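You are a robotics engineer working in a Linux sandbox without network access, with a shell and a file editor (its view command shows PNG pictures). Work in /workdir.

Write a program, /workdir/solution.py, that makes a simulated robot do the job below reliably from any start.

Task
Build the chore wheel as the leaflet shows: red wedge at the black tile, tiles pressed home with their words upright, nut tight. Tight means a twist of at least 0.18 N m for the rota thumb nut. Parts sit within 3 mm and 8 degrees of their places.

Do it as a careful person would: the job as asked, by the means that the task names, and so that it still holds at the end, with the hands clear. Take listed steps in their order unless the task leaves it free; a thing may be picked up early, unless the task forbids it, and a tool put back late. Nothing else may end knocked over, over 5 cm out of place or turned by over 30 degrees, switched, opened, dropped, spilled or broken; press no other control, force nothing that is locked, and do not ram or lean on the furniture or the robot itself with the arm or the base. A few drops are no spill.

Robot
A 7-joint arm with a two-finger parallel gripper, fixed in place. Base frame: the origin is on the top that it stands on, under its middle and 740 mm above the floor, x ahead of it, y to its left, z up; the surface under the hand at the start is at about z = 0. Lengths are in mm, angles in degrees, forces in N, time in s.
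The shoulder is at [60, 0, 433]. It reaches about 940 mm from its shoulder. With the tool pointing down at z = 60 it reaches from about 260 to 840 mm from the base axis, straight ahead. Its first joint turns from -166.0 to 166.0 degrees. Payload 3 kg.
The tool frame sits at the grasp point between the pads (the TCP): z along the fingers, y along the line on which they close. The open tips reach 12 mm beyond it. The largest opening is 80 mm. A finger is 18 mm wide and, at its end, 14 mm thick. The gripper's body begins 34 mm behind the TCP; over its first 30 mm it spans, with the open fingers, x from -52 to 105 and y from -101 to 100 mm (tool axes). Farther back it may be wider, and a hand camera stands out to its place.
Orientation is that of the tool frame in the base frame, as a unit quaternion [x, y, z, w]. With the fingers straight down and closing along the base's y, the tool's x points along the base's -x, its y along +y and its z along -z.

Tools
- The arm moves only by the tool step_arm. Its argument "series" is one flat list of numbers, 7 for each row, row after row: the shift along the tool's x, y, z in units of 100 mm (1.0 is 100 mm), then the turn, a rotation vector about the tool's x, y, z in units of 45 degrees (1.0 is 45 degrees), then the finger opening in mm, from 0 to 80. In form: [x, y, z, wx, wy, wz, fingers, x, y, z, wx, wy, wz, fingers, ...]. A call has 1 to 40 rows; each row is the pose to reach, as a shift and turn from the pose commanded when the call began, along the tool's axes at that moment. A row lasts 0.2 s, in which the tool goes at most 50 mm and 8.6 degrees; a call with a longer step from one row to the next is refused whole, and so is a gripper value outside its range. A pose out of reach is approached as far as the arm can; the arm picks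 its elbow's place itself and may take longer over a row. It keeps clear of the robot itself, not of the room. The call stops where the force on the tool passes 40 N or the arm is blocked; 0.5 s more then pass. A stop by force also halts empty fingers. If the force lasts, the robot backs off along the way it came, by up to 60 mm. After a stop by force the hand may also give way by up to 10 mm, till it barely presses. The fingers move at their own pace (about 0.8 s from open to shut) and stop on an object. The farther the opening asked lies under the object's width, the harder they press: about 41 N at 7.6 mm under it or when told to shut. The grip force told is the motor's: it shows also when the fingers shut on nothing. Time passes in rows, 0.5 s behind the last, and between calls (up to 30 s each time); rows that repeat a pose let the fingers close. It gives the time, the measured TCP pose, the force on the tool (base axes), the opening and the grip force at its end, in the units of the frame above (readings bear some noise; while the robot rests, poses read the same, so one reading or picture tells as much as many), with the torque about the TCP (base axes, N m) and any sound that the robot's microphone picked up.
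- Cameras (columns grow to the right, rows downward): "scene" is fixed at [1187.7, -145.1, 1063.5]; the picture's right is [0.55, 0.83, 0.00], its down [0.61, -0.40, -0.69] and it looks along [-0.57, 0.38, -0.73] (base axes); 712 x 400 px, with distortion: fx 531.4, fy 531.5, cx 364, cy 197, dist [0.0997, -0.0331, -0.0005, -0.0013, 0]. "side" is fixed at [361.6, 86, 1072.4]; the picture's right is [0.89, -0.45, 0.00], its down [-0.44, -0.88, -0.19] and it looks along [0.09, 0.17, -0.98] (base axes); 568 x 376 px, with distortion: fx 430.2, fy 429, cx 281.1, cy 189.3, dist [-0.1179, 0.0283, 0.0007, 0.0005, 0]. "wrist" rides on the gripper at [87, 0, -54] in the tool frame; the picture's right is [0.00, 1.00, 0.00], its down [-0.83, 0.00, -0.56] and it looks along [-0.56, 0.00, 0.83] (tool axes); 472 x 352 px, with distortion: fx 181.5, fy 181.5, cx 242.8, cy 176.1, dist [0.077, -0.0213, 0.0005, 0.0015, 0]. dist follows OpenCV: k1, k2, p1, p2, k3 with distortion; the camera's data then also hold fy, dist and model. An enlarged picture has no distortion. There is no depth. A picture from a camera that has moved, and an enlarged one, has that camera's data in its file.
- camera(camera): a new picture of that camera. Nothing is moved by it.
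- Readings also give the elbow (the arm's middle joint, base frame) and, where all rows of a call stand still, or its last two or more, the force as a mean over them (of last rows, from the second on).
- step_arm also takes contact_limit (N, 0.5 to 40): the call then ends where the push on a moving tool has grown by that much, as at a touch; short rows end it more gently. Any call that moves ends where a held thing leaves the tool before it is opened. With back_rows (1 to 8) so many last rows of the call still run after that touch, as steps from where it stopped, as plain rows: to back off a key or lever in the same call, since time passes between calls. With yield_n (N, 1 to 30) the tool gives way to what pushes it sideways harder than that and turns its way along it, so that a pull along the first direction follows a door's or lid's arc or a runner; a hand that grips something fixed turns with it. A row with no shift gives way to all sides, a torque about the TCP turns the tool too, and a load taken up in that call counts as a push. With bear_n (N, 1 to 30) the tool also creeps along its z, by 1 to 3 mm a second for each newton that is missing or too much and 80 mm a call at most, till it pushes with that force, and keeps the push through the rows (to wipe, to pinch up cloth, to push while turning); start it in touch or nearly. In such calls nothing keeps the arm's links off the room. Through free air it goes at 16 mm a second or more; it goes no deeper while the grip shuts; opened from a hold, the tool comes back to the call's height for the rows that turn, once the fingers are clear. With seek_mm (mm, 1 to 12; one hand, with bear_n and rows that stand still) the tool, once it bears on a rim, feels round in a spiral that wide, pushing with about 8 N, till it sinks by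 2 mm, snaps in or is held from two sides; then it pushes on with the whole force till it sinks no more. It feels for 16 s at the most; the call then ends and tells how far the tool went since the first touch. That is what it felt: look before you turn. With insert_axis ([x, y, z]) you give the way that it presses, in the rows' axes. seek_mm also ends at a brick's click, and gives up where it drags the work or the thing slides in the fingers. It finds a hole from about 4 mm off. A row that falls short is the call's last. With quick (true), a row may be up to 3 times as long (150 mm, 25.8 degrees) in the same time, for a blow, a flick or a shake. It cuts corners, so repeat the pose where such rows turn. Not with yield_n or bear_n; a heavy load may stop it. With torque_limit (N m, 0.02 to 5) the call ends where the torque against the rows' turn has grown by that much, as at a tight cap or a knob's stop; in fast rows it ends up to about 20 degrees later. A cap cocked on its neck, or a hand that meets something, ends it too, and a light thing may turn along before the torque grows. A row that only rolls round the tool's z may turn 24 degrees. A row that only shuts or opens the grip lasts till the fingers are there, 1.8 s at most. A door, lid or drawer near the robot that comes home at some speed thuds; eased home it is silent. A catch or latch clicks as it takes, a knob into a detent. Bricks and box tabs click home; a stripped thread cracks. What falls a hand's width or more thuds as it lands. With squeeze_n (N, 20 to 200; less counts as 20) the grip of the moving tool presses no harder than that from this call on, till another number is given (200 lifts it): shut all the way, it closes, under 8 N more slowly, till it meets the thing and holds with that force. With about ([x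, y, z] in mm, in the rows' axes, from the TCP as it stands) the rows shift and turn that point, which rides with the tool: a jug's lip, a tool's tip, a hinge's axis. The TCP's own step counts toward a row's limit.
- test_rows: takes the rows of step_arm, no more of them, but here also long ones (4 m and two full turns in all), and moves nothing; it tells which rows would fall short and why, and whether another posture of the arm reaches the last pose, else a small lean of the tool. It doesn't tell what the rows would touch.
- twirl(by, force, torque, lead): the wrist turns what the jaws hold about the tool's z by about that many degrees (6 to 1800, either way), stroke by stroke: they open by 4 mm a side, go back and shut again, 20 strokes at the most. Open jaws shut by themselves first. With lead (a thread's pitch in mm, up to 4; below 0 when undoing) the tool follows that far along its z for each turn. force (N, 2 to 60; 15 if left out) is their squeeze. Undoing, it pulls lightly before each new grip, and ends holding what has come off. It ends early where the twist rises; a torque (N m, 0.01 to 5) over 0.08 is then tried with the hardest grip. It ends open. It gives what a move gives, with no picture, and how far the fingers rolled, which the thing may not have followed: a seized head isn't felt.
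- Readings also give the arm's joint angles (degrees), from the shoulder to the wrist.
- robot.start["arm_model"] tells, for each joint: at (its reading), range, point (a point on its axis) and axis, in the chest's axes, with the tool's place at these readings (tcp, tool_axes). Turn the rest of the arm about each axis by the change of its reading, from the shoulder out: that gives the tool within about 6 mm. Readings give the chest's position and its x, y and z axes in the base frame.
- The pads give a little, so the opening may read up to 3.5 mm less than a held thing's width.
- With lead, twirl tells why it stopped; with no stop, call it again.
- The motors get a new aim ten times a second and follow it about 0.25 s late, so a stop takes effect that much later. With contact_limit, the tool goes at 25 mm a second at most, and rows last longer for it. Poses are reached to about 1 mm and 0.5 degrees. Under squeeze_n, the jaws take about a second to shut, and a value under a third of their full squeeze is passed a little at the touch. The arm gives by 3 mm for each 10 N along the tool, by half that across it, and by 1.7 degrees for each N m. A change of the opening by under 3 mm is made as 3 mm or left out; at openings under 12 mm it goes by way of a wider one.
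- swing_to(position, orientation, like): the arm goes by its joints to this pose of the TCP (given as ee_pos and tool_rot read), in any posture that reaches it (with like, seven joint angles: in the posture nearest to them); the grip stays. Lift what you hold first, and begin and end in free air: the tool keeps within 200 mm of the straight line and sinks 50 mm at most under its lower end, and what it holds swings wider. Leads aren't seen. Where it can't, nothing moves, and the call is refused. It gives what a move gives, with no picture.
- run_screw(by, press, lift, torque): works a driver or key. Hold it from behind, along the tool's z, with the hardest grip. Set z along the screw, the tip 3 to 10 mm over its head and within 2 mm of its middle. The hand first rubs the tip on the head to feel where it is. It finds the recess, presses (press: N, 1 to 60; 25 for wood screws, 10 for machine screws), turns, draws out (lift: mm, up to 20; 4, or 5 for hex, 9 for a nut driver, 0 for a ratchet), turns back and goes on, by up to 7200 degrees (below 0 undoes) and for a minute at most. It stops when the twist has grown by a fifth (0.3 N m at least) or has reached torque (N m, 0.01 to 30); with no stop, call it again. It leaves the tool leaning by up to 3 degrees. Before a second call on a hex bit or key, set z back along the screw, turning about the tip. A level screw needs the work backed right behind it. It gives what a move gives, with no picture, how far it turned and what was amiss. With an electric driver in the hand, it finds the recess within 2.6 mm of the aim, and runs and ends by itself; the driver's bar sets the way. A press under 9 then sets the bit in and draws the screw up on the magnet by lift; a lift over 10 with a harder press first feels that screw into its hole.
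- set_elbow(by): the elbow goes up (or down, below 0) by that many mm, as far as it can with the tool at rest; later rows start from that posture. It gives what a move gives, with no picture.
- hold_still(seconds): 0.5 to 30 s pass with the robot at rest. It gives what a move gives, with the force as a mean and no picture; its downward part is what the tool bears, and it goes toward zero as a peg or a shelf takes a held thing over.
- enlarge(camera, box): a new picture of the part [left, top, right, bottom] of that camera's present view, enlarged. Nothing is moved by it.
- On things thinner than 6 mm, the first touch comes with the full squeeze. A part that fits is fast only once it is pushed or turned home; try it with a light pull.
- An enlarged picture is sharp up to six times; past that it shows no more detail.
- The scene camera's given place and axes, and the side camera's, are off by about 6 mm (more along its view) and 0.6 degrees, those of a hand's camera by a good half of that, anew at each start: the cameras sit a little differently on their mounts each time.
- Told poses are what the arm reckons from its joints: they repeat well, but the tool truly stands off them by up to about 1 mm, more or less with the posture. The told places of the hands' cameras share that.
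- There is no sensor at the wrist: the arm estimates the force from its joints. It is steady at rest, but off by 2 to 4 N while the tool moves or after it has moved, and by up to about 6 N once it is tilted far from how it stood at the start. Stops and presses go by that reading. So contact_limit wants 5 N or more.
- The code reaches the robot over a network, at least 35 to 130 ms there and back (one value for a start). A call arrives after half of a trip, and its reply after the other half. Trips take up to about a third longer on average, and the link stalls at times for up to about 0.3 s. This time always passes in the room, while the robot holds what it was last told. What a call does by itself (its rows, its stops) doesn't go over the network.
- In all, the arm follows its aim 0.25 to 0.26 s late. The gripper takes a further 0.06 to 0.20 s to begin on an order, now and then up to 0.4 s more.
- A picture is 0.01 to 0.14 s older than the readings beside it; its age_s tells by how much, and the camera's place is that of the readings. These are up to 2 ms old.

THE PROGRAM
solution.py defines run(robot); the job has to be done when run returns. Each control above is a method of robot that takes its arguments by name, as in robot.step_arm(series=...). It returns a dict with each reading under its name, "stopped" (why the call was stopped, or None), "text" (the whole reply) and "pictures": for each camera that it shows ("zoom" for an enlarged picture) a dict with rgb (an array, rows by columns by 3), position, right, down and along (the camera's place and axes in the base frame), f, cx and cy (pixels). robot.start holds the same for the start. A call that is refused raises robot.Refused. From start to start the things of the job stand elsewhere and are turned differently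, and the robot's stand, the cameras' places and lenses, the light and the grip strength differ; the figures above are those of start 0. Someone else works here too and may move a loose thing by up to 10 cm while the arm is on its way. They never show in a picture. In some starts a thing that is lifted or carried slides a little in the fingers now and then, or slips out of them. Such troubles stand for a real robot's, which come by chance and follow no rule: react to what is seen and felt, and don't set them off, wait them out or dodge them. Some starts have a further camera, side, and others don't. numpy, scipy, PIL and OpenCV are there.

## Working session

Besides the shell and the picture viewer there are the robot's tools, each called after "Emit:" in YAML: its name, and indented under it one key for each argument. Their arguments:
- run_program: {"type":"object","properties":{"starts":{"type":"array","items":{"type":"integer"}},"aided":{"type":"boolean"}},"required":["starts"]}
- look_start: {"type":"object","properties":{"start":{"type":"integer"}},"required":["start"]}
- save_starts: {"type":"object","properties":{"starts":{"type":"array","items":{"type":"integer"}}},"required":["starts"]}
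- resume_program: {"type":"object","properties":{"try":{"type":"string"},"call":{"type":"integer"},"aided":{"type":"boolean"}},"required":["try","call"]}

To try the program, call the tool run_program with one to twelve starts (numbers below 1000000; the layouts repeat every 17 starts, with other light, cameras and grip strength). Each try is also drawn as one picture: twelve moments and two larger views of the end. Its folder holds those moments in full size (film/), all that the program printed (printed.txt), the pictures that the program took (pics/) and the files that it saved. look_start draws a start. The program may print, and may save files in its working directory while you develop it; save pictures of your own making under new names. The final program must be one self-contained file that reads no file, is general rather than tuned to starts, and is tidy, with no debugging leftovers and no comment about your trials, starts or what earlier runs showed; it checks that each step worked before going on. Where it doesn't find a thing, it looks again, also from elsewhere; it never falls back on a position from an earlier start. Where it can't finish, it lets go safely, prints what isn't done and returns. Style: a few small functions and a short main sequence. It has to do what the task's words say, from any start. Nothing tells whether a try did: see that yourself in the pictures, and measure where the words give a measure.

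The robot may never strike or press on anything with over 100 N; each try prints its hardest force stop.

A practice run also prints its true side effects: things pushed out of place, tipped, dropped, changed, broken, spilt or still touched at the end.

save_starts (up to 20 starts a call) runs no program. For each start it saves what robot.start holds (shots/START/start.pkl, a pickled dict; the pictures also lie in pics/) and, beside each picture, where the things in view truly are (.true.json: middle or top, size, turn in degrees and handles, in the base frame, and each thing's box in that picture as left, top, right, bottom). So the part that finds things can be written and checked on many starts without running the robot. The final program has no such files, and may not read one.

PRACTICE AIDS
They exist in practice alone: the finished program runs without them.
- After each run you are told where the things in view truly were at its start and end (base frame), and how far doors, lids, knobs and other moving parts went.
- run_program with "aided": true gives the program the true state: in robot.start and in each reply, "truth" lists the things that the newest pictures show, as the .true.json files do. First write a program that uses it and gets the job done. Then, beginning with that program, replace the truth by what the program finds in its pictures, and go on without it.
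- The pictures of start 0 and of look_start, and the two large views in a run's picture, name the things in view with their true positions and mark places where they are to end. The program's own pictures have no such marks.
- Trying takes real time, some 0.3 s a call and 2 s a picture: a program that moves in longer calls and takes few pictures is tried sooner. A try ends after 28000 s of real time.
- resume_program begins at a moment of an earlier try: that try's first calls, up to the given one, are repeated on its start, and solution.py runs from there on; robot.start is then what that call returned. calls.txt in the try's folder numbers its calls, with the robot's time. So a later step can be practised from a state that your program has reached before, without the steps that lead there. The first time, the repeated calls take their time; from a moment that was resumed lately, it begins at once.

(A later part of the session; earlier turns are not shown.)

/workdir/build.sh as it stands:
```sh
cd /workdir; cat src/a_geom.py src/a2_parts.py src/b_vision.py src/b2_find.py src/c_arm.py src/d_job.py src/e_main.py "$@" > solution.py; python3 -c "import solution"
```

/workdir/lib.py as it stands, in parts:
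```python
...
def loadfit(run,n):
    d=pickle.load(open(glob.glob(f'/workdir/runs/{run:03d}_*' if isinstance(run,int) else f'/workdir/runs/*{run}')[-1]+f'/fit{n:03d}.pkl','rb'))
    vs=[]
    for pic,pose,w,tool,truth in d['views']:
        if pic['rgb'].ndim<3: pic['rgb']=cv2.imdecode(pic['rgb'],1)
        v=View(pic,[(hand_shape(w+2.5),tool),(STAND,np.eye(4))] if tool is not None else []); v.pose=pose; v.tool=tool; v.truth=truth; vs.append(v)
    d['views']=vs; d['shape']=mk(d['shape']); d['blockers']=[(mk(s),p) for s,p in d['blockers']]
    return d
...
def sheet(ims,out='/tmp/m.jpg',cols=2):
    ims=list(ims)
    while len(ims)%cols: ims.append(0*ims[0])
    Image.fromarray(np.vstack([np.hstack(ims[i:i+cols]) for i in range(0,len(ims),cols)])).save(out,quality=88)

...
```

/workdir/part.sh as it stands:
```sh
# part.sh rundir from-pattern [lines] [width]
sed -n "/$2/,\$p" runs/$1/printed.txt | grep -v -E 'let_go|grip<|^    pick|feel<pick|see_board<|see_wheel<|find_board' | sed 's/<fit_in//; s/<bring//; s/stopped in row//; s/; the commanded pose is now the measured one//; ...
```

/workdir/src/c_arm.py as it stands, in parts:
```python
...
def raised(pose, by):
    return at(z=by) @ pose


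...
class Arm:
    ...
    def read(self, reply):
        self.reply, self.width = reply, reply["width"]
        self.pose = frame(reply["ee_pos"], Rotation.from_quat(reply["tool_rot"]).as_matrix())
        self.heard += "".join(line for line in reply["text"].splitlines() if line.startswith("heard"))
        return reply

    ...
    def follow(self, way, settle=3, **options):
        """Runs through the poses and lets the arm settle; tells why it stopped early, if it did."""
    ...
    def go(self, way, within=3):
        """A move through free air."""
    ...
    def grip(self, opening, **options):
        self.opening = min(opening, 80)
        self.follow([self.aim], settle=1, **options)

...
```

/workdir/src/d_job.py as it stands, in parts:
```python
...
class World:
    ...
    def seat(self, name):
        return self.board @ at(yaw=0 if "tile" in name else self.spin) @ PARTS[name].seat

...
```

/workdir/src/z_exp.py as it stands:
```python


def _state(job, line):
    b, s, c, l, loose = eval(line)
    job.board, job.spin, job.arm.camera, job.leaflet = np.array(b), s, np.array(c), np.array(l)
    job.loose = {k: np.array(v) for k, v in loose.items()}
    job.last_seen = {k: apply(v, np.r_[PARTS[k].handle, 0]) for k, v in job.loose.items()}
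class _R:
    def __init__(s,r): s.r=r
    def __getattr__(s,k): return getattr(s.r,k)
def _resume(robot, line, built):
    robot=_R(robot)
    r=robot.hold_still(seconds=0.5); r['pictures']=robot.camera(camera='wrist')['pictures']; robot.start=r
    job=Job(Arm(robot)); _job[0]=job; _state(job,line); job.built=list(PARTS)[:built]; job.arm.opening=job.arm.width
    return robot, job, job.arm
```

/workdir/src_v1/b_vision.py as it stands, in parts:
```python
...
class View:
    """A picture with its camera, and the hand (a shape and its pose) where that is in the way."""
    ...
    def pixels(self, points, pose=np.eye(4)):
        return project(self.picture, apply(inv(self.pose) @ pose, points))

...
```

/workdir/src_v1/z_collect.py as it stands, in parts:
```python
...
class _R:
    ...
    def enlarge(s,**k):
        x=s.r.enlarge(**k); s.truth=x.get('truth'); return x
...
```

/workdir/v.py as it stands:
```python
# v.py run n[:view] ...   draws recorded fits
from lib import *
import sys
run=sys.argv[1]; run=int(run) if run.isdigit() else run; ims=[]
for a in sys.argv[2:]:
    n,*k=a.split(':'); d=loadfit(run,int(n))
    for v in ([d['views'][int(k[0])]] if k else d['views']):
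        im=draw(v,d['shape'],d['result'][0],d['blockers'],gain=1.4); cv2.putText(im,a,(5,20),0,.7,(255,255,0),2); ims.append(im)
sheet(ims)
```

```bash
cd /workdir && echo ==36; sh part.sh 029_start36 "GRASP cap" 32 175; echo ==38; sh part.sh 029_start38 "GRASP cap" 18 175; echo ==50;  sh part.sh 029_start50 "GRASP cap" 42 175 | sed 's/stops so far: 1, the hardest at 40 N//'
```

```text
==36
GRASP cap yaw 90 lean 40 43 [239.7   95.3   33.96  89.46] t 378.6
  [106] recognise<pick [-0.03 -0.3   0.93 -0.    0.    0.33] 0.98
SEEN cap (([ 37.84, 238.36,   3.86]), (-0.2), (0.0), (1.0))
  [107] pick [-0.1  -0.05 -0.49 -0.03  0.05  0.07] 0.95
  [110] see_held [ 0.28  0.76 -0.17  0.05  0.16  0.07] 0.92
  [111] see_held [ 0.34  0.76 -0.21 -0.04  0.17  0.17] 0.92
    go [ -0.15  -0.17  25.32   0.16   0.04 -60.25] F [1.0, -1.8, -0.2] w 42.3 j [134, 43, 76, -19] t 402.3 
    go [ -0.15  -0.17  25.22   0.16   0.04 -60.25] F [1.1, -1.9, 0.0] w 42.3 j [134, 43, 76, -19] t 403.7 
    go [ -0.34  -0.36  25.01  -0.39  -0.11 -59.82] F [1.0, -1.5, -0.3] w 42.3 j [134, 42, 76, -19] t 405.1 
    feel<sink [ -0.78  -0.08  14.51  -0.39  -0.11 -59.82] F [0.5, -1.4, -0.9] w 42.3 j [135, 43, 76, -20] t 407.5 
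  [114] see_held<insert [ 0.09 -0.01  0.06  0.01 -0.41 -0.01] 0.85
  [115] see_held<insert [ 0.12 -0.02  0.08  0.05 -0.55 -0.12] 0.86
    feel<sink [ -0.15   0.39   4.43   0.17  -0.34 -59.86] F [1.0, 0.2, 2.5] w 42.3 j [136, 44, 75, -20] t 408.9 
    feel<sink [  0.14  -0.12  -2.27  -0.02  -0.16 -59.85] F [-1.0, -3.8, 4.7] w 41.8 j [136, 44, 75, -20] t 410.4 
  [118] sits<is_home [ 1.6   0.72 -0.66  1.76 -4.83 -1.17] 0.92
SEATED cap spin 4.3 t 415.8
    feel<straighten_wheel [381.9 308.7  58.7] F [0.0, -2.1, 0.0] w 26.1 j [146, 74, 24, -99] t 427.5 
    straighten_wheel [385.  308.3  58.6] F [1.2, -2.5, 0.1] w 12.5 j [145, 75, 25, -95] t 430.8 
GRASP nut yaw 75 lean 33 30 [248.33  79.27  27.54  77.93] t 435.9
  [123] recognise<pick [-1.36 -0.66 -0.78  0.01 -0.01 -1.01] 0.82
SEEN nut (([105.2 , 239.24,   8.74]), (1.5), (12.1), (1.0))
  [124] pick [0.15 0.11 0.4  0.01 0.01 0.26] 0.64
    feel<put_down [101.55  52.75 -46.38   0.03  -0.27 -76.17] F [-0.6, -2.9, 0.1] w 28.7 j [137, 62, 77, 0] t 459.4  8: touch
    feel<put_down [101.74  52.86 -47.08   0.03  -0.27 -76.17] F [-1.4, -1.9, 0.7] w 28.7 j [137, 62, 78, 0] t 460.8  4: touch
GRASP nut yaw 120 lean 0 30 [533.18  36.98  33.49  40.92] t 465.7
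  [125] recognise<pick<screw_on [ 0.1   2.97 -0.83  0.   -0.01  1.93] 0.78
SEEN nut (([488.89, 321.14,  16.66]), (-77.1), (0.1), (1.0))
  [126] pick<screw_on [-0.15 -0.23  0.22 -0.03 -0.04  0.  ] 0.76
  [129] see_held<screw_on [-0.59 -0.03  0.26  0.05  0.09  0.  ] 0.77
  [130] see_held<screw_on [-1.66 -0.1   0.98  0.54 -0.57 -0.86] 0.78
    go [ -0.04  -1.55  14.66   0.61   0.09 -74.75] F [-0.1, -1.4, -0.4] w 29.3 j [135, 76, 27, -55] t 485.7 
    go [ -0.14  -1.55  14.66   0.61   0.09 -74.75] F [0.0, -1.4, -0.3] w 29.3 j [135, 76, 27, -55] t 487.0 
==38
GRASP cap yaw 90 lean 47 43 [230.77  93.17  33.82  90.45] t 466.9
  [134] recognise<pick [-0.68 -0.21  0.42 -0.09  0.01  0.44] 0.91
SEEN cap (([ 46.54, 230.15,   3.49]), (0.9), (0.1), (1.0))
  [135] pick [ 0.08  0.1   0.81 -0.12  0.01  0.06] 0.9
  [138] see_held [-0.58  0.14  0.04  0.07  0.03  0.14] 0.89
  [139] see_held [-0.66  0.27  0.16  0.24 -0.38  1.11] 0.89
    go [ -0.4   -1.2   25.72   0.    -0.11 -59.8 ] F [-1.8, 1.5, 0.0] w 42.3 j [-1, 6, 75, 3] t 491.1 
    go [  0.41  -0.82  24.82   0.    -0.11 -59.8 ] F [-0.9, 0.3, -1.0] w 42.3 j [-1, 6, 75, 3] t 492.4 
    feel<sink [  0.42  -0.82  15.22   0.    -0.11 -59.8 ] F [-1.0, 0.8, 0.5] w 42.3 j [-1, 6, 74, 3] t 494.8 
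  [142] see_held<insert [ 0.02 -0.04  0.03 -0.01 -0.16 -0.07] 0.93
  [143] see_held<insert [ 0.   -0.06  0.08  0.04 -0.47 -0.27] 0.93
    feel<sink [  0.77  -0.68   5.42   0.23  -0.1  -59.91] F [-1.0, 3.3, 1.7] w 42.3 j [-1, 6, 73, 3] t 496.1 
    feel<sink [  0.98  -0.72   1.92   0.18  -0.15 -59.76] F [-0.3, 2.1, 0.9] w 42.3 j [-1, 6, 73, 3] t 497.7  5: touch
    feel<sink [  0.98  -0.72   1.92   0.18  -0.15 -59.76] F [-0.4, 2.0, 0.8] w 42.3 j [-1, 6, 73, 3] t 498.9  4: touch
  [146] sits<is_home [0.03 0.08 2.02 1.67 1.87 0.33] 0.89
SEATED cap spin 2.0 t 503.7
GRASP nut yaw 75 lean 40 30 [242.53  77.    25.61  75.34] t 503.7
  [147] recognise<pick [ 0.92 -0.49 -1.05  0.   -0.    0.  ] 0.77
==50
GRASP cap yaw 150 lean 0 43 [211.29  30.1   32.24 149.24] t 526.4
    go<travel [242.8 105.8 110.9] F [1.2, 0.2, -1.2] w 79.8 j [27, -118, 10, -28] t 536.3 
  [159] recognise<pick [-0.31  0.16  0.17  0.03  0.07 -0.64] 0.9
SEEN cap (([242.44, 106.16,   3.91]), (-1.4), (0.1), (1.0))
    go<pick [242.2 106.1  57.5] F [-0.3, -0.2, -0.2] w 53.6 j [27, -130, 20, -20] t 538.4 
  [160] pick [-0.17  0.18 -0.22  0.03  0.05 -0.17] 0.87
    go<travel [-353.22  -51.33   54.77    0.06   -0.01   88.27] F [-2.1, 0.2, -1.3] w 31.6 j [26, -110, 6, -34] t 544.8  |  5: the held thi
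cap - it slipped out of the fingers
    back_out<recover [-353.23  -51.49   54.77    0.      0.1    88.38] F [-2.6, -0.3, -1.0] w 0.0 j [25, -110, 6, -34] t 546.0 
    go<unwind [241.8 106.2 165.6] F [1.7, -1.0, -1.6] w 9.9 j [-51, -137, -13, 5] t 550.3 
    unwind<recover [336.6 161.4 165. ] F [1.6, -0.1, 0.2] w 9.9 j [3, 0, 7, 0] t 554.2 
    go<travel [ 342.6 -296.5  301.9] F [3.0, -1.0, -2.8] w 9.9 j [-34, 2, 72, -2] t 561.4 
OVERLOOK [ 293.58 -247.     -0.  ] True t 561.4
BOARD [ 293.27 -246.87   -0.32] -90.29658660597852 spin 0.5458865564209173
    go<travel [303.3 142.2 299.9] F [0.5, -2.9, 0.1] w 80.0 j [2, 1, 69, 0] t 570.7 
OVERLOOK [241.97 106.14   0.  ] True t 570.7
  [171] recognise<survey<find [ 0.03  1.11  0.82  0.    0.   -0.24] 0.98
SEEN cap (([240.5 , 105.76,   3.82]), (-0.2), (0.0), (1.0))
  [172] recognise<survey<find [ 0.27 -0.99  0.78 -0.    0.01 -4.07] 0.8
SEEN nut (([239.24,  39.15,   3.78]), (-4.1), (0.0), (1.0))
GRASP cap yaw 30 lean 20 43 [209.2   30.37  34.44  29.76] t 570.7
    go<travel [258.3 116.  110.3] F [1.3, -1.3, -0.5] w 80.0 j [2, -3, 18, 2] t 575.9 
  [173] recognise<pick [ 0.77 -0.62 -0.81  0.   -0.01  0.31] 0.93
SEEN cap (([241.27, 105.13,   3.02]), (0.1), (0.0), (1.0))
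    go<pick [248.8 109.8  57. ] F [1.8, -0.5, -1.2] w 53.9 j [0, -5, 6, 3] t 578.1 
  [174] pick [-0.04  0.02  0.71  0.03 -0.03  0.09] 0.86
    go<travel [ 0.12  0.61 54.45 -0.03  0.32  0.17] F [2.8, -0.1, -2.7] w 42.3 j [-27, 25, 35, -8] t 589.4 
  [177] see_held [-0.1  -0.49 -0.04  0.01  0.24 -0.03] 0.91
  [178] see_held [-0.11 -0.48 -0.07  0.09  0.33 -0.19] 0.9
    go [-0.24  0.01 23.9  -0.12 -0.19 -0.19] F [0.6, 1.7, -2.2] w 42.3 j [-22, 31, 31, -12] t 592.5 
    go [-0.24  0.01 23.9  -0.12 -0.19 -0.19] F [0.6, 1.8, -2.1] w 42.3 j [-22, 31, 31, -12] t 593.9 
    go [-0.44 -0.19 24.8  -0.12 -0.19 -0.19] F [1.5, 1.5, -1.3] w 42.3 j [-23, 31, 31, -12] t 595.2 
    feel<sink [-0.12 -0.69 15.3  -0.12 -0.19 -0.19] F [1.2, -1.9, -1.7] w 42.3 j [-21, 33, 30, -13] t 597.4 
  [181] see_held<insert [ 0.26  0.02 -0.19  0.02 -0.27 -0.02] 0.86
  [182] see_held<insert [ 0.35  0.02 -0.24  0.09 -0.33 -0.2 ] 0.86
    feel<sink [ 0.45 -0.12  5.47  0.16 -0.4  -0.19] F [2.5, 1.4, 3.1] w 42.3 j [-20, 34, 29, -14] t 598.7 
    feel<sink [ 0.93 -0.57  1.67  0.06 -0.34 -0.18] F [3.4, 0.3, -2.4] w 42.3 j [-19, 35, 28, -14] t 600.1  |  5: touch
    feel<sink [ 0.98 -0.6   1.67  0.   -0.44 -0.17] F [3.3, 0.3, -2.0] w 42.3 j [-19, 35, 28, -14] t 601.5  |  4: touch
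  [185] sits<is_home [ 0.42 -0.62  2.28  0.22 -0.62  0.53] 0.78
    go<travel [ 293.3 -247.4  149.7] F [2.2, 0.6, -2.6] w 80.0 j [1, 0, 5, -100] t 614.1 
  [188] sits<is_home [ 0.71 -0.98  2.44  0.36  0.04  1.23] 0.79
NOT SEATED cap spin 0.5 t 614.1
```

```bash
cd /workdir && python3 v.py 029_start36 105:1 113:1 118:1 >/dev/null; cp /tmp/m.jpg /tmp/a.jpg; python3 - <<'EOF'
from lib import *
ims=[]
for run,n,k in (('029_start36',104,1),('029_start36',114,0),('029_start36',118,1),('029_start38',133,1),('029_start38',146,1),('029_start50',188,3)):
    d=loadfit(run,n); v=d['views'][k]; im=cv2.resize(v.rgb,(708,528),interpolation=cv2.INTER_CUBIC); im=(255*(im/255.)**(1/1.3)).astype(np.uint8); cv2.putText(im,f'{run} {n}',(5,20),0,.7,(255,255,0),2); ims.append(im)
sheet(ims)
EOF
```

```text
(no output)
```

View /tmp/m.jpg

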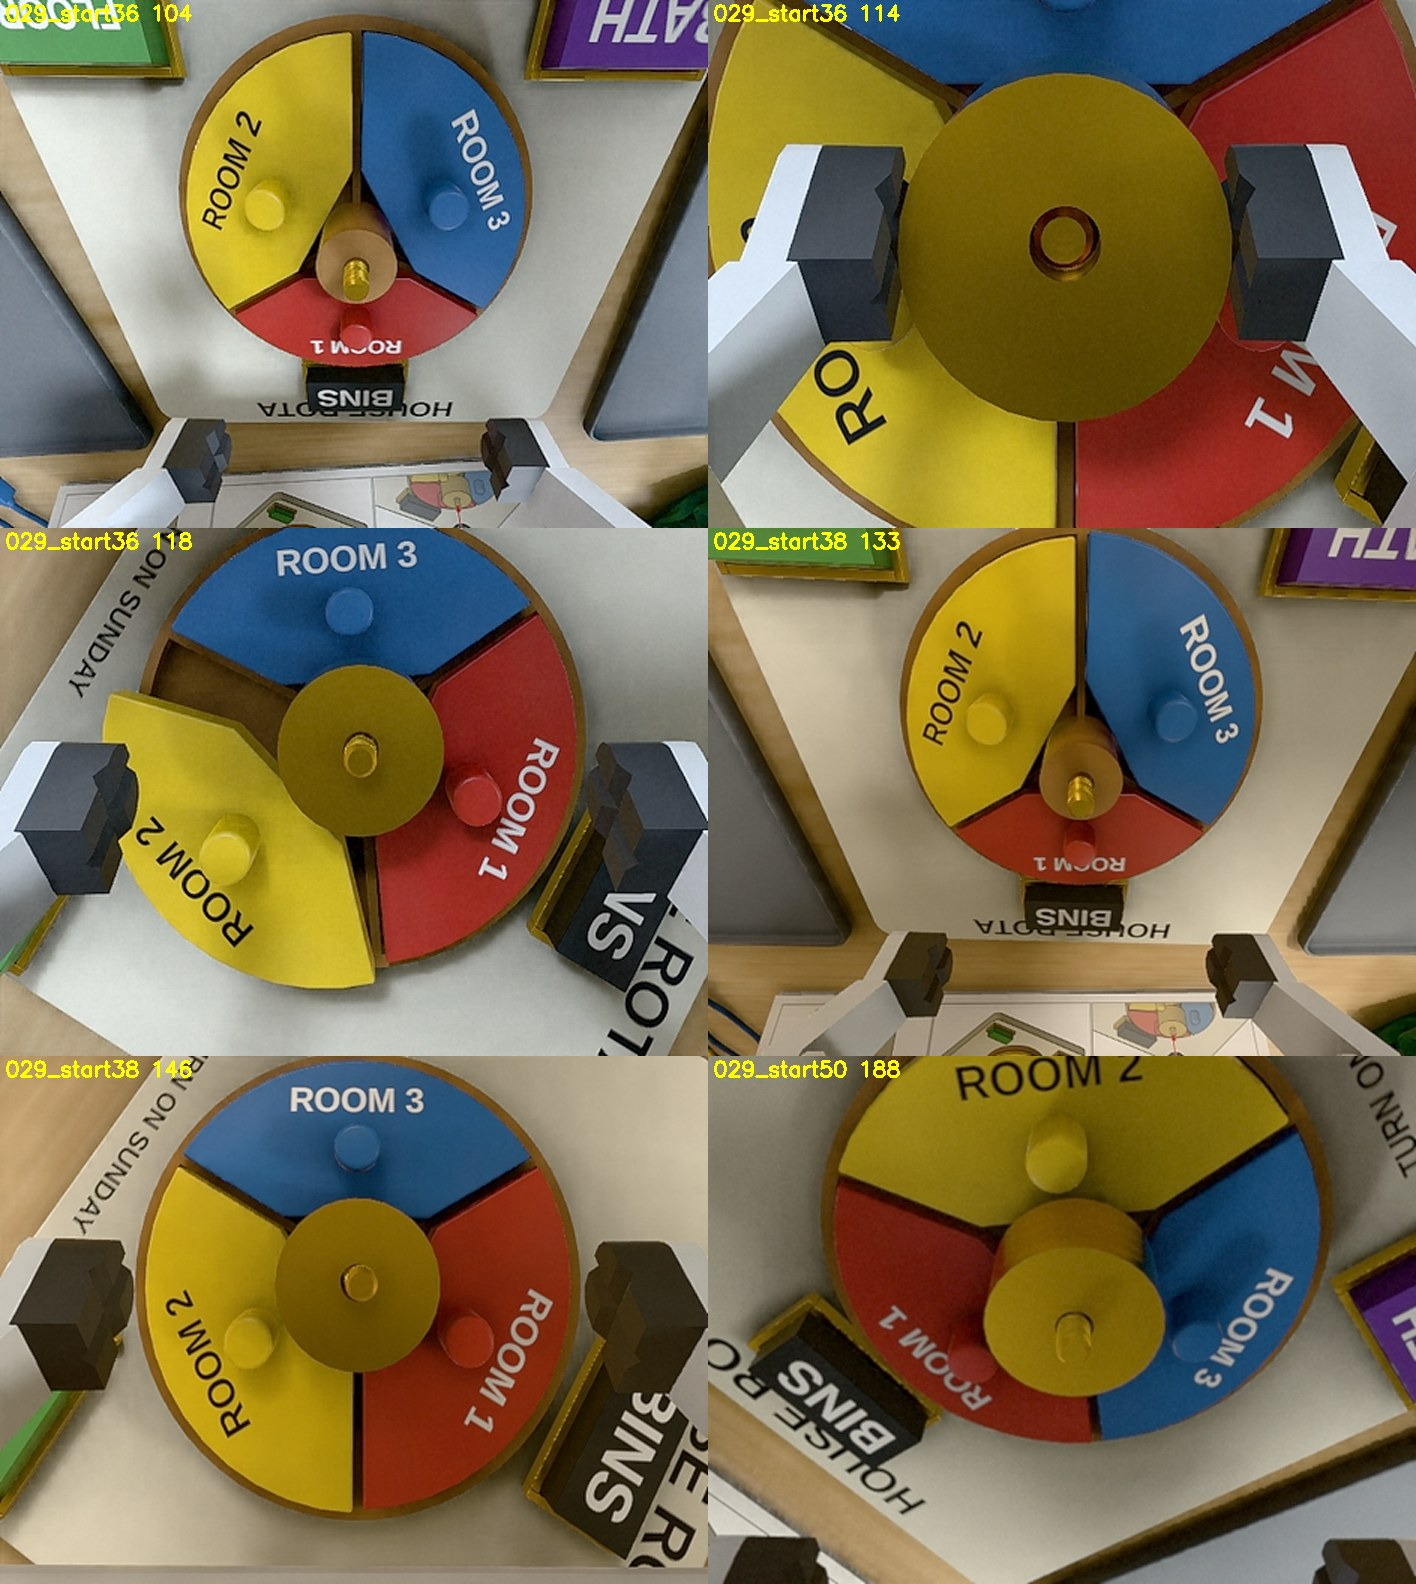

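```bash
cd /workdir && for r in 020_start34 020_start46 029_start49; do echo $r; sed -n '/GRASP cap/,/SEATED cap/p' runs/$r/printed.txt | grep -E 'sink|GRASP|sits|is_seated' | cut -c1-170; done; grep -h -o -E "^ +[a-z_<]+ .*heard: [a-z, ]*" runs/029*/printed.txt | sed -E 's/\[[^]]*\]//g; s/ +/ /g; s/w [0-9.]+//; s/t [0-9.]+//' | sort | uniq -c; sed -n '/GRASP cap/,/SEATED cap/p' runs/029_start36/printed.txt | tail -12 | cut -c1-150; awk '$2>404 && $2<417' runs/029_start36/calls.txt
```

```text
020_start34
GRASP cap yaw 90 lean 40 43 [239.46  95.43  34.31  88.3 ] t 498.5
    feel<sink [ -0.41  -0.16  14.48  -0.03   0.03 -59.85] F [0.7, -0.6, 0.8] w 42.2 t 528.0 
    feel<sink [  0.07   0.32   4.76   0.15   0.01 -59.9 ] F [0.2, 0.2, 3.9] w 42.2 t 529.5 
    feel<sink [  0.47   0.77   1.85   0.08  -0.08 -59.86] F [-0.4, -0.6, 1.3] w 42.2 t 531.4 stopped in row 5: touch
    feel<sink [  0.4    0.65   1.85   0.08  -0.08 -59.86] F [0.1, -0.2, 1.1] w 42.2 t 532.8 stopped in row 4: touch
  [182] see_board<see_seat<is_seated [ 0.38 -0.17  0.07 -0.04  0.06  0.01] 0.76
  [184] is_seated [ 1.61  1.1   1.27  0.72 -3.95 -0.23] 0.9
020_start46
GRASP cap yaw 15 lean 33 43 [171.56  41.51  34.53  15.34] t 396.2
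    feel<sink [-0.56 -0.19 15.11  0.03 -0.18 14.79] F [-1.4, 1.4, -3.9] w 41.3 t 421.6 
    feel<sink [ 0.25  0.09  4.89  0.07 -0.58 14.7 ] F [-1.2, 2.0, 0.9] w 41.3 t 422.9 
    feel<sink [ 0.32  0.04  0.39 -0.05 -0.5  14.66] F [-0.5, 0.9, -1.1] w 41.3 t 424.6 stopped in row 5: touch
    feel<sink [ 0.42  0.06  0.39 -0.05 -0.5  14.66] F [-0.3, 0.8, -1.0] w 41.3 t 426.0 stopped in row 3: touch
  [136] see_board<see_seat<is_seated [-0.13  0.11 -0.02  0.03  0.    0.06] 0.75
  [138] is_seated [ 0.49  0.01  0.81 -0.03 -0.8   0.45] 0.77
029_start49
GRASP cap yaw -15 lean 47 43 [133.12 -16.29  33.96 -15.97] t 448.9
    feel<sink [  0.61   0.77  14.85   0.34   0.09 -15.13] F [-0.6, -2.0, -0.8] w 41.3 j [1, 24, 67, 12] t 478.2 
    feel<sink [  0.81   0.62   6.88   0.56   0.09 -15.01] F [-2.4, -0.5, 8.4] w 41.3 j [1, 24, 66, 12] t 479.6 
    feel<sink [  0.77   0.51   1.98   0.53  -0.06 -15.02] F [-0.6, -2.6, 0.5] w 41.3 j [1, 24, 66, 12] t 481.6 stopped in row 5: touch
    feel<sink [  0.85   0.49   1.88   0.51  -0.02 -15.11] F [-0.5, -2.7, -0.3] w 41.3 j [1, 25, 66, 12] t 482.9 stopped in row 4: touch
  [125] see_board<see_seat<sits [ 0.38  0.05  0.13 -0.03 -0.05  0.  ] 0.79
  [127] sits<is_home [ 0.58  0.11  2.18 -0.1   0.54  0.85] 0.92
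      2  feel<sink F  j  heard: snap 
      2  insert<fit_in F  j  the tool went since the first touch: | heard: snap 
      8  press<fit_in F  j  heard: snap 
    feel<sink [ -0.78  -0.08  14.51  -0.39  -0.11 -59.82] F [0.5, -1.4, -0.9] w 42.3 j [135, 43, 76, -20] t 407.5 
  [114] see_held<insert<fit_in [ 0.09 -0.01  0.06  0.01 -0.41 -0.01] 0.85
  [115] see_held<insert<fit_in [ 0.12 -0.02  0.08  0.05 -0.55 -0.12] 0.86
    feel<sink [ -0.15   0.39   4.43   0.17  -0.34 -59.86] F [1.0, 0.2, 2.5] w 42.3 j [136, 44, 75, -20] t 408.9 
    feel<sink [  0.14  -0.12  -2.27  -0.02  -0.16 -59.85] F [-1.0, -3.8, 4.7] w 41.8 j [136, 44, 75, -20] t 410.4 
    grip<let_go [  0.18  -0.08  -2.37   0.09  -0.2  -59.74] F [-1.1, -2.4, 1.3] w 51.9 j [136, 45, 75, -20] t 412.1 
    let_go<fit_in [381.3 272.7  76.7] F [-0.9, -2.0, 0.9] w 51.9 j [136, 44, 75, -20] t 412.8 
    grip<let_go [380.6 272.2 132.6] F [-1.2, 0.7, 0.9] w 80.0 j [130, 41, 79, -19] t 415.8 
  [116] see_board<see_seat<sits [ 1.68  0.35  0.12 -0.03  0.06 -0.08] 0.76
  [117] see_wheel<see_board<see_seat [-0.2  -0.17  0.48  0.09 -0.    4.27] 0.49
  [118] sits<is_home [ 1.6   0.72 -0.66  1.76 -4.83 -1.17] 0.92
SEATED cap spin 4.3 t 415.8
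273 405.1 s step_arm
274 407.5 s step_arm
275 407.6 s enlarge
276 408.9 s step_arm
277 410.4 s step_arm
278 412.1 s step_arm
279 412.8 s step_arm
280 414.4 s step_arm
281 415.8 s step_arm
282 415.9 s enlarge
283 416.0 s enlarge
```

```bash
cd /workdir && python3 - <<'EOF'
line=open('/workdir/runs/029_start36/state.txt').read().strip().split('\n')[7][6:]
open('/workdir/src/z_e1.py','w').write('''
LINE=%r
def show(robot,tag):
    t={t['name']:t for t in robot.enlarge(camera='wrist',box=[110,60,370,290])['truth']}
    print(tag,[(t[k]['centre'],t[k]['yaw'],t[k]['tilt']) for k in ('yellow room wedge','hub cap','rota disc') if k in t])
def run(robot):
    robot,job,arm=_resume(robot,LINE,8)
    _job[0]=None; arm.opening=0
    show(robot,'sunk'); print(arm.pose[:3,3],arm.reply['force'])
    for cam in ('scene','side'):
        try:
            p=robot.camera(camera=cam)['pictures'][cam]; u,v=View(p).pixels(job.seat('cap')[None,:3,3])[0]
            robot.enlarge(camera=cam,box=[int(u-60),int(v-40),int(u+60),int(v+30)])
        except robot.Refused as e: print(e)
    arm.grip(arm.width+10); show(robot,'open')
    arm.follow([raised(arm.aim,4)],settle=0); show(robot,'up4')
    for k in range(3):
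        arm.go([raised(arm.aim,8)],within=12); show(robot,'up')
''' % line)
EOF
sh build.sh src/z_log.py src/z_exp.py src/z_e1.py
```

```text
(no output)
```

Emit:
resume_program:
  try: "029_start36"
  call: 277
  aided: true

```text
start 36: the program ran to its end; ended at 419 s after 17 calls; force stops 0; side effects: none; picture: runs/030_start36/film.png
truly, at the start (base frame, mm): rota board middle [383.0, 291.0, 41.0], turned -4.0 degrees; nylon spacer middle [174.0, 244.0, 9.0], turned -177.0 degrees; rota disc middle [100.0, 368.0, 23.0], turned 3.0 degrees; hub cap middle [38.0, 238.0, 17.0], turned -177.0 degrees; red room wedge middle [632.0, 234.0, 17.0], turned 1.0 degrees; yellow room wedge middle [629.0, 395.0, 17.0], turned 1.0 degrees; blue room wedge middle [631.0, 314.0, 17.0], turned 1.0 degrees; rota thumb nut middle [106.0, 241.0, 12.0], turned -177.0 degrees; black bins tile middle [742.0, 230.0, 13.0], turned 91.0 degrees; green floors tile middle [739.0, 402.0, 13.0], turned 91.0 degrees; purple bath tile middle [741.0, 316.0, 13.0], turned 91.0 degrees
truly, at the end (base frame, mm): rota board middle [384.0, 292.0, 41.0], turned -4.0 degrees; rota disc middle [383.0, 272.0, 47.0], turned 0.0 degrees; hub cap middle [382.0, 272.0, 58.0], turned 106.0 degrees; red room wedge middle [383.0, 313.0, 46.0], turned 1.0 degrees; yellow room wedge middle [428.0, 251.0, 52.0], turned -110.0 degrees; blue room wedge middle [348.0, 251.0, 46.0], turned 120.0 degrees; rota thumb nut middle [106.0, 241.0, 12.0], turned -177.0 degrees; black bins tile middle [389.0, 369.0, 27.0], turned -4.0 degrees; green floors tile middle [471.0, 196.0, 27.0], turned -4.0 degrees; purple bath tile middle [284.0, 209.0, 27.0], turned -4.0 degrees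; grey disc tray middle [102.0, 323.0, 6.0], turned 3.0 degrees; grey piece tray middle [671.0, 315.0, 6.0], turned 1.0 degrees; chore wheel leaflet middle [446.0, 587.0, 133.0], turned 2.0 degrees; blue network plug middle [718.0, 496.0, 7.0], turned -157.0 degrees; blue network plug middle [758.0, 496.0, 7.0], turned 29.0 degrees
sunk [([428.0, 251.0, 52.0], -110.0, 0), ([382.0, 272.0, 58.0], 106.0, 1), ([383.0, 272.0, 47.0], 0.0, 0)]
[381.  271.8  73.8] [-0.9, -3.6, 4.5]
open [([428.0, 251.0, 52.0], -110.0, 0), ([382.0, 272.0, 58.0], 106.0, 1), ([383.0, 272.0, 47.0], 0.0, 0)]
up4 [([428.0, 251.0, 52.0], -110.0, 0), ([382.0, 272.0, 58.0], 106.0, 1), ([383.0, 272.0, 47.0], 0.0, 0)]
up [([428.0, 251.0, 52.0], -110.0, 0), ([382.0, 272.0, 58.0], 106.0, 1), ([383.0, 272.0, 47.0], 0.0, 0)]
up [([428.0, 251.0, 52.0], -110.0, 0), ([382.0, 272.0, 58.0], 106.0, 1), ([383.0, 272.0, 47.0], 0.0, 0)]
up [([428.0, 251.0, 52.0], -110.0, 0), ([382.0, 272.0, 58.0], 106.0, 1), ([383.0, 272.0, 47.0], 0.0, 0)]
```

```bash
cd /workdir && ls runs/030_start36/pics | grep png | tail -12; python3 - <<'EOF'
from lib import *
fs=sorted(glob.glob('runs/030_start36/pics/*zoom*.png'))[-7:]
print(fs)
ims=[cv2.resize(np.array(Image.open(f).convert('RGB')),(708,528),interpolation=cv2.INTER_CUBIC) for f in fs[:2]]
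sheet(ims)
EOF
```

```text
315_wrist.png
316_zoom.png
317_scene.png
318_zoom.png
319_side.png
320_zoom.png
322_zoom.png
324_zoom.png
326_zoom.png
328_zoom.png
330_zoom.png
['runs/030_start36/pics/318_zoom.png', 'runs/030_start36/pics/320_zoom.png', 'runs/030_start36/pics/322_zoom.png', 'runs/030_start36/pics/324_zoom.png', 'runs/030_start36/pics/326_zoom.png', 'runs/030_start36/pics/328_zoom.png', 'runs/030_start36/pics/330_zoom.png']
```

View /tmp/m.jpg

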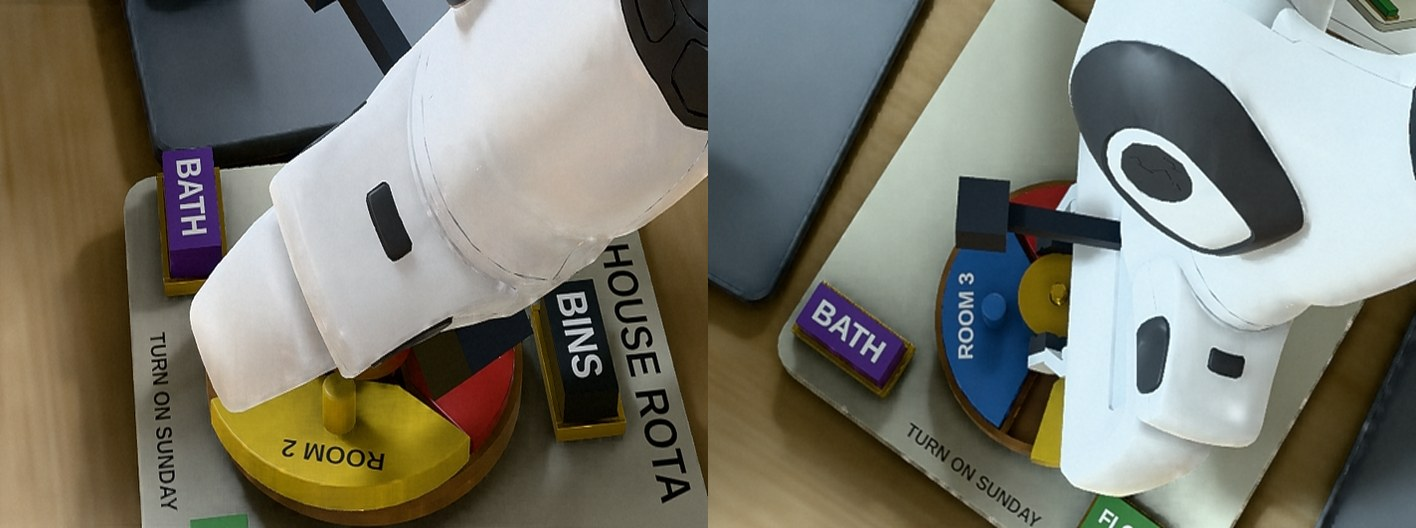

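```bash
cd /workdir && python3 - <<'EOF'
line=open('/workdir/runs/029_start36/state.txt').read().strip().split('\n')[7][6:]
open('/workdir/src/z_e1.py','w').write('''
LINE=%r
def show(robot,arm):
    t={t['name']:t for t in robot.enlarge(camera='wrist',box=[110,60,370,290])['truth']}
    print(arm.reply['clock'],arm.pose[:3,3],arm.reply['force'],[(t[k]['centre'],t[k]['yaw'],t[k]['tilt']) for k in ('yellow room wedge','hub cap') if k in t])
def run(robot):
    robot,job,arm=_resume(robot,LINE,8)
    _job[0]=None; arm.opening=0
    arm.follow([arm.aim],settle=0); show(robot,arm)
    for k in range(12):
        arm.follow([raised(arm.aim,-1.5)],settle=0); show(robot,arm)
''' % line)
EOF
sed -i 's/r=robot.hold_still(seconds=0.5);/r=robot.hold_still(seconds=0.5); print(r["clock"],r["width"],r["grasp_force"]);/' src/z_exp.py
sh build.sh src/z_log.py src/z_exp.py src/z_e1.py
```

```text
(no output)
```

```bash
cd /workdir && ls && wc -l src/*.py && cat src/z_e1.py src/z_exp.py src/z_log.py
```

```text
base.txt
brief.sh
build.sh
cam.py
fitdev.py
lib.py
mont.py
part.sh
pics
runs
shots
show.sh
solution.py
src
src_v1
start0
t1.py
t2.py
t20.py
t21.py
t22.py
t23.py
t24.py
t25.py
t26.py
t27.py
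t28.py
t29.py
t3.py
t30.py
t31.py
t32.py
t33.py
t34.py
t35.py
t4.py
t40.py
t5.py
t6.py
t7.py
t8.py
t9.py
v.py
x4.pkl
   59 src/a2_parts.py
  223 src/a_geom.py
   86 src/b2_find.py
  129 src/b_vision.py
  178 src/c_arm.py
  512 src/d_job.py
   16 src/e_main.py
   37 src/z_collect.py
   75 src/z_dev.py
   11 src/z_e1.py
   15 src/z_exp.py
   51 src/z_log.py
   69 src/z_nut.py
 1461 total

LINE="([[0.9975006252203783, 0.07065563485603651, 0.0005328677564930569, 380.8017582418626], [-0.07065576401673945, 0.997500732443571, 0.00022756482769132323, 272.00726764424644], [-0.000515457240025952, -0.0002646462363551655, 0.9999998321330882, -0.10304071662500114], [0.0, 0.0, 0.0, 1.0]], 0.04434154396097259, [[0.0009900078310452998, -0.8279428093438985, -0.560862845282005, 89.21894283033075], [0.9999956436536466, -0.001292490050854976, 0.003750368728349069, 0.41315219657994573], [-0.003789684041893725, -0.560859228044522, 0.8279334179824881, -54.74165230257642], [0.0, 0.0, 0.0, 1.0]], [[0.9978715692888652, 0.06520990112687855, 0.0, 384.80092434334557], [-0.06520990112687855, 0.9978715692888652, 0.0, 271.55975700961517], [0.0, 0.0, 0.9999999999999999, 0.0], [0.0, 0.0, 0.0, 1.0]], {'cap': [[0.9999550330078432, 0.009482210647763603, 0.00014015532306297878, 37.87287779514016], [-0.009482251923458336, 0.9999549983829402, 0.0002968289637730945, 238.66806306610144], [-0.00013733442108594757, -0.00029814460434910545, 0.9999999461245243, 2.9337226668708594], [0.0, 0.0, 0.0, 1.0]], 'nut': [[0.9989360441028174, -0.04327471188620986, -0.015939858951050732, 106.5162776591747], [0.04565147451833146, 0.9768945237305967, 0.2087894450863659, 240.10814611621961], [0.006536257837325475, -0.20929498038972646, 0.9778307054481098, 9.369242666695612], [0.0, 0.0, 0.0, 1.0]]})"
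def show(robot,arm):
    t={t['name']:t for t in robot.enlarge(camera='wrist',box=[110,60,370,290])['truth']}
    print(arm.reply['clock'],arm.pose[:3,3],arm.reply['force'],[(t[k]['centre'],t[k]['yaw'],t[k]['tilt']) for k in ('yellow room wedge','hub cap') if k in t])
def run(robot):
    robot,job,arm=_resume(robot,LINE,8)
    _job[0]=None; arm.opening=0
    arm.follow([arm.aim],settle=0); show(robot,arm)
    for k in range(12):
        arm.follow([raised(arm.aim,-1.5)],settle=0); show(robot,arm)


def _state(job, line):
    b, s, c, l, loose = eval(line)
    job.board, job.spin, job.arm.camera, job.leaflet = np.array(b), s, np.array(c), np.array(l)
    job.loose = {k: np.array(v) for k, v in loose.items()}
    job.last_seen = {k: apply(v, np.r_[PARTS[k].handle, 0]) for k, v in job.loose.items()}
class _R:
    def __init__(s,r): s.r=r
    def __getattr__(s,k): return getattr(s.r,k)
def _resume(robot, line, built):
    robot=_R(robot)
    r=robot.hold_still(seconds=0.5); print(r["clock"],r["width"],r["grasp_force"]); r['pictures']=robot.camera(camera='wrist')['pictures']; robot.start=r
    job=Job(Arm(robot)); _job[0]=job; _state(job,line); job.built=list(PARTS)[:built]; job.arm.opening=job.arm.width
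    return robot, job, job.arm


np.set_printoptions(precision=2,suppress=True,linewidth=200)
import pickle, sys
_n=[0]; _job=[None]; _now=[None]
def _who(k=2):
    f=sys._getframe(k); out=[]
    while f and len(out)<3 and f.f_code.co_name not in ('run','keep_trying','add'):
        if not f.f_code.co_name.startswith(('_','<')): out.append(f.f_code.co_name)
        f=f.f_back
    return '<'.join(out)
def _S(s): return (s.solids,s.edges)
_refine=refine
def refine(views,shape,guess,spreads,pivot=None,blockers=(),**kw):
    r=_refine(views,shape,guess,spreads,pivot,blockers,**kw); _n[0]+=1
    pv=guess if pivot is None else pivot
    def pic(p): return {**p,'rgb':cv2.imencode('.png',p['rgb'])[1]}
    pickle.dump(dict(views=[(pic(v.picture),v.pose,getattr(v,'width',80),v.hand[0][1] if v.hand else None,None) for v in views],shape=_S(shape),guess=guess,spreads=spreads,pivot=pivot,blockers=[(_S(s),p) for s,p in blockers],kw=kw,result=r),open(f'fit{_n[0]:03d}.pkl','wb'))
    print(f'  [{_n[0]}]',_who(),untwist(inv(pv)@r[0]@inv(guess)@pv),round(r[1],2))
    return r
_look=Arm.look
def _look2(self,*a,**k):
    v=_look(self,*a,**k); v.width=self.width; return v
Arm.look=_look2
_read=Arm.read
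def _read2(self,reply):
    _read(self,reply); job=_job[0]; who=_who()
    if job:
        extra=[l for l in reply['text'].split('\n') if l.split(':')[0] not in ('clock','ee_pos','tool_rot','force','wrist_torque','width','grasp_force','joint angles','elbow','chest position','chest axes','mean force') and not l.startswith('joints allow')]
        rel=''
        if job.held is not None and _now[0]:
            part=PARTS[_now[0]]; H=at(*part.handle); rel=untwist(inv(job.seat(_now[0])@H)@self.pose@job.held@H)
        if extra or not who.startswith('follow<go') or (len(rel) and norm(rel[:2])<2 and rel[2]<part.entry+5):
            print('   ',who.replace('follow<',''),rel if len(rel) else self.pose[:3,3],'F',reply['force'],'w',reply['width'],'j',[round(reply['joint angles'][k]) for k in (2,4,5,6)],'t',reply['clock'],' | '.join(extra)[:300].replace('the force on the tool changed by as much as was asked; the commanded pose now lies on the row\'s line, as far along as the tool got','touch'))
    return reply
Arm.read=_read2
def _wrap(cls,name,after):
    f=getattr(cls,name)
    def _g(self,*a,**k):
        if isinstance(self,World): _job[0]=self
        r=f(self,*a,**k); after(self,r,*a); return r
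    setattr(cls,name,_g)
def _cg(self,r,name):
    _now[0]=name; g,w=r; print('GRASP',name,'yaw',round(yaw_of(g)),'lean',round(tilt_of(g)),w,polar(self.loose[name]@g),'t',self.arm.reply['clock'])
_wrap(Job,'choose_grasp',_cg)
_wrap(World,'recognise',lambda s,r,name,g,d: print('SEEN' if r else 'NOT SEEN',name,(s.last_seen[name],round(yaw_of(s.loose[name]),1),round(tilt_of(s.loose[name]),1),round(likeness_at(r,PARTS[name],s.loose[name]),2)) if r else g[:3,3]))
_wrap(World,'find_board',lambda s,r,*a: print('BOARD',s.board[:3,3],yaw_of(s.board),'spin',s.spin))
_wrap(World,'calibrate',lambda s,r: print('CALIB',s.board[:3,3],yaw_of(s.board),s.arm.camera[:3,3]))
_wrap(World,'sits',lambda s,r,name,*a: (print('SEATED' if r else 'NOT SEATED',name,'spin',round(s.spin,1),'t',s.arm.reply['clock']),print('STATE',repr((s.board.tolist(),float(s.spin),s.arm.camera.tolist(),s.leaflet.tolist(),{k:v.tolist() for k,v in s.loose.items()})),file=open('state.txt','a'))))
_wrap(Job,'tighten',lambda s,r,n: print('TIGHT',s.board[:3,3],round(yaw_of(s.board),1),'spin',round(s.spin,1)))
_wrap(Arm,'overlook',lambda s,r,spot,*a: print('OVERLOOK',spot,r is not None,'t',s.reply['clock']))
```

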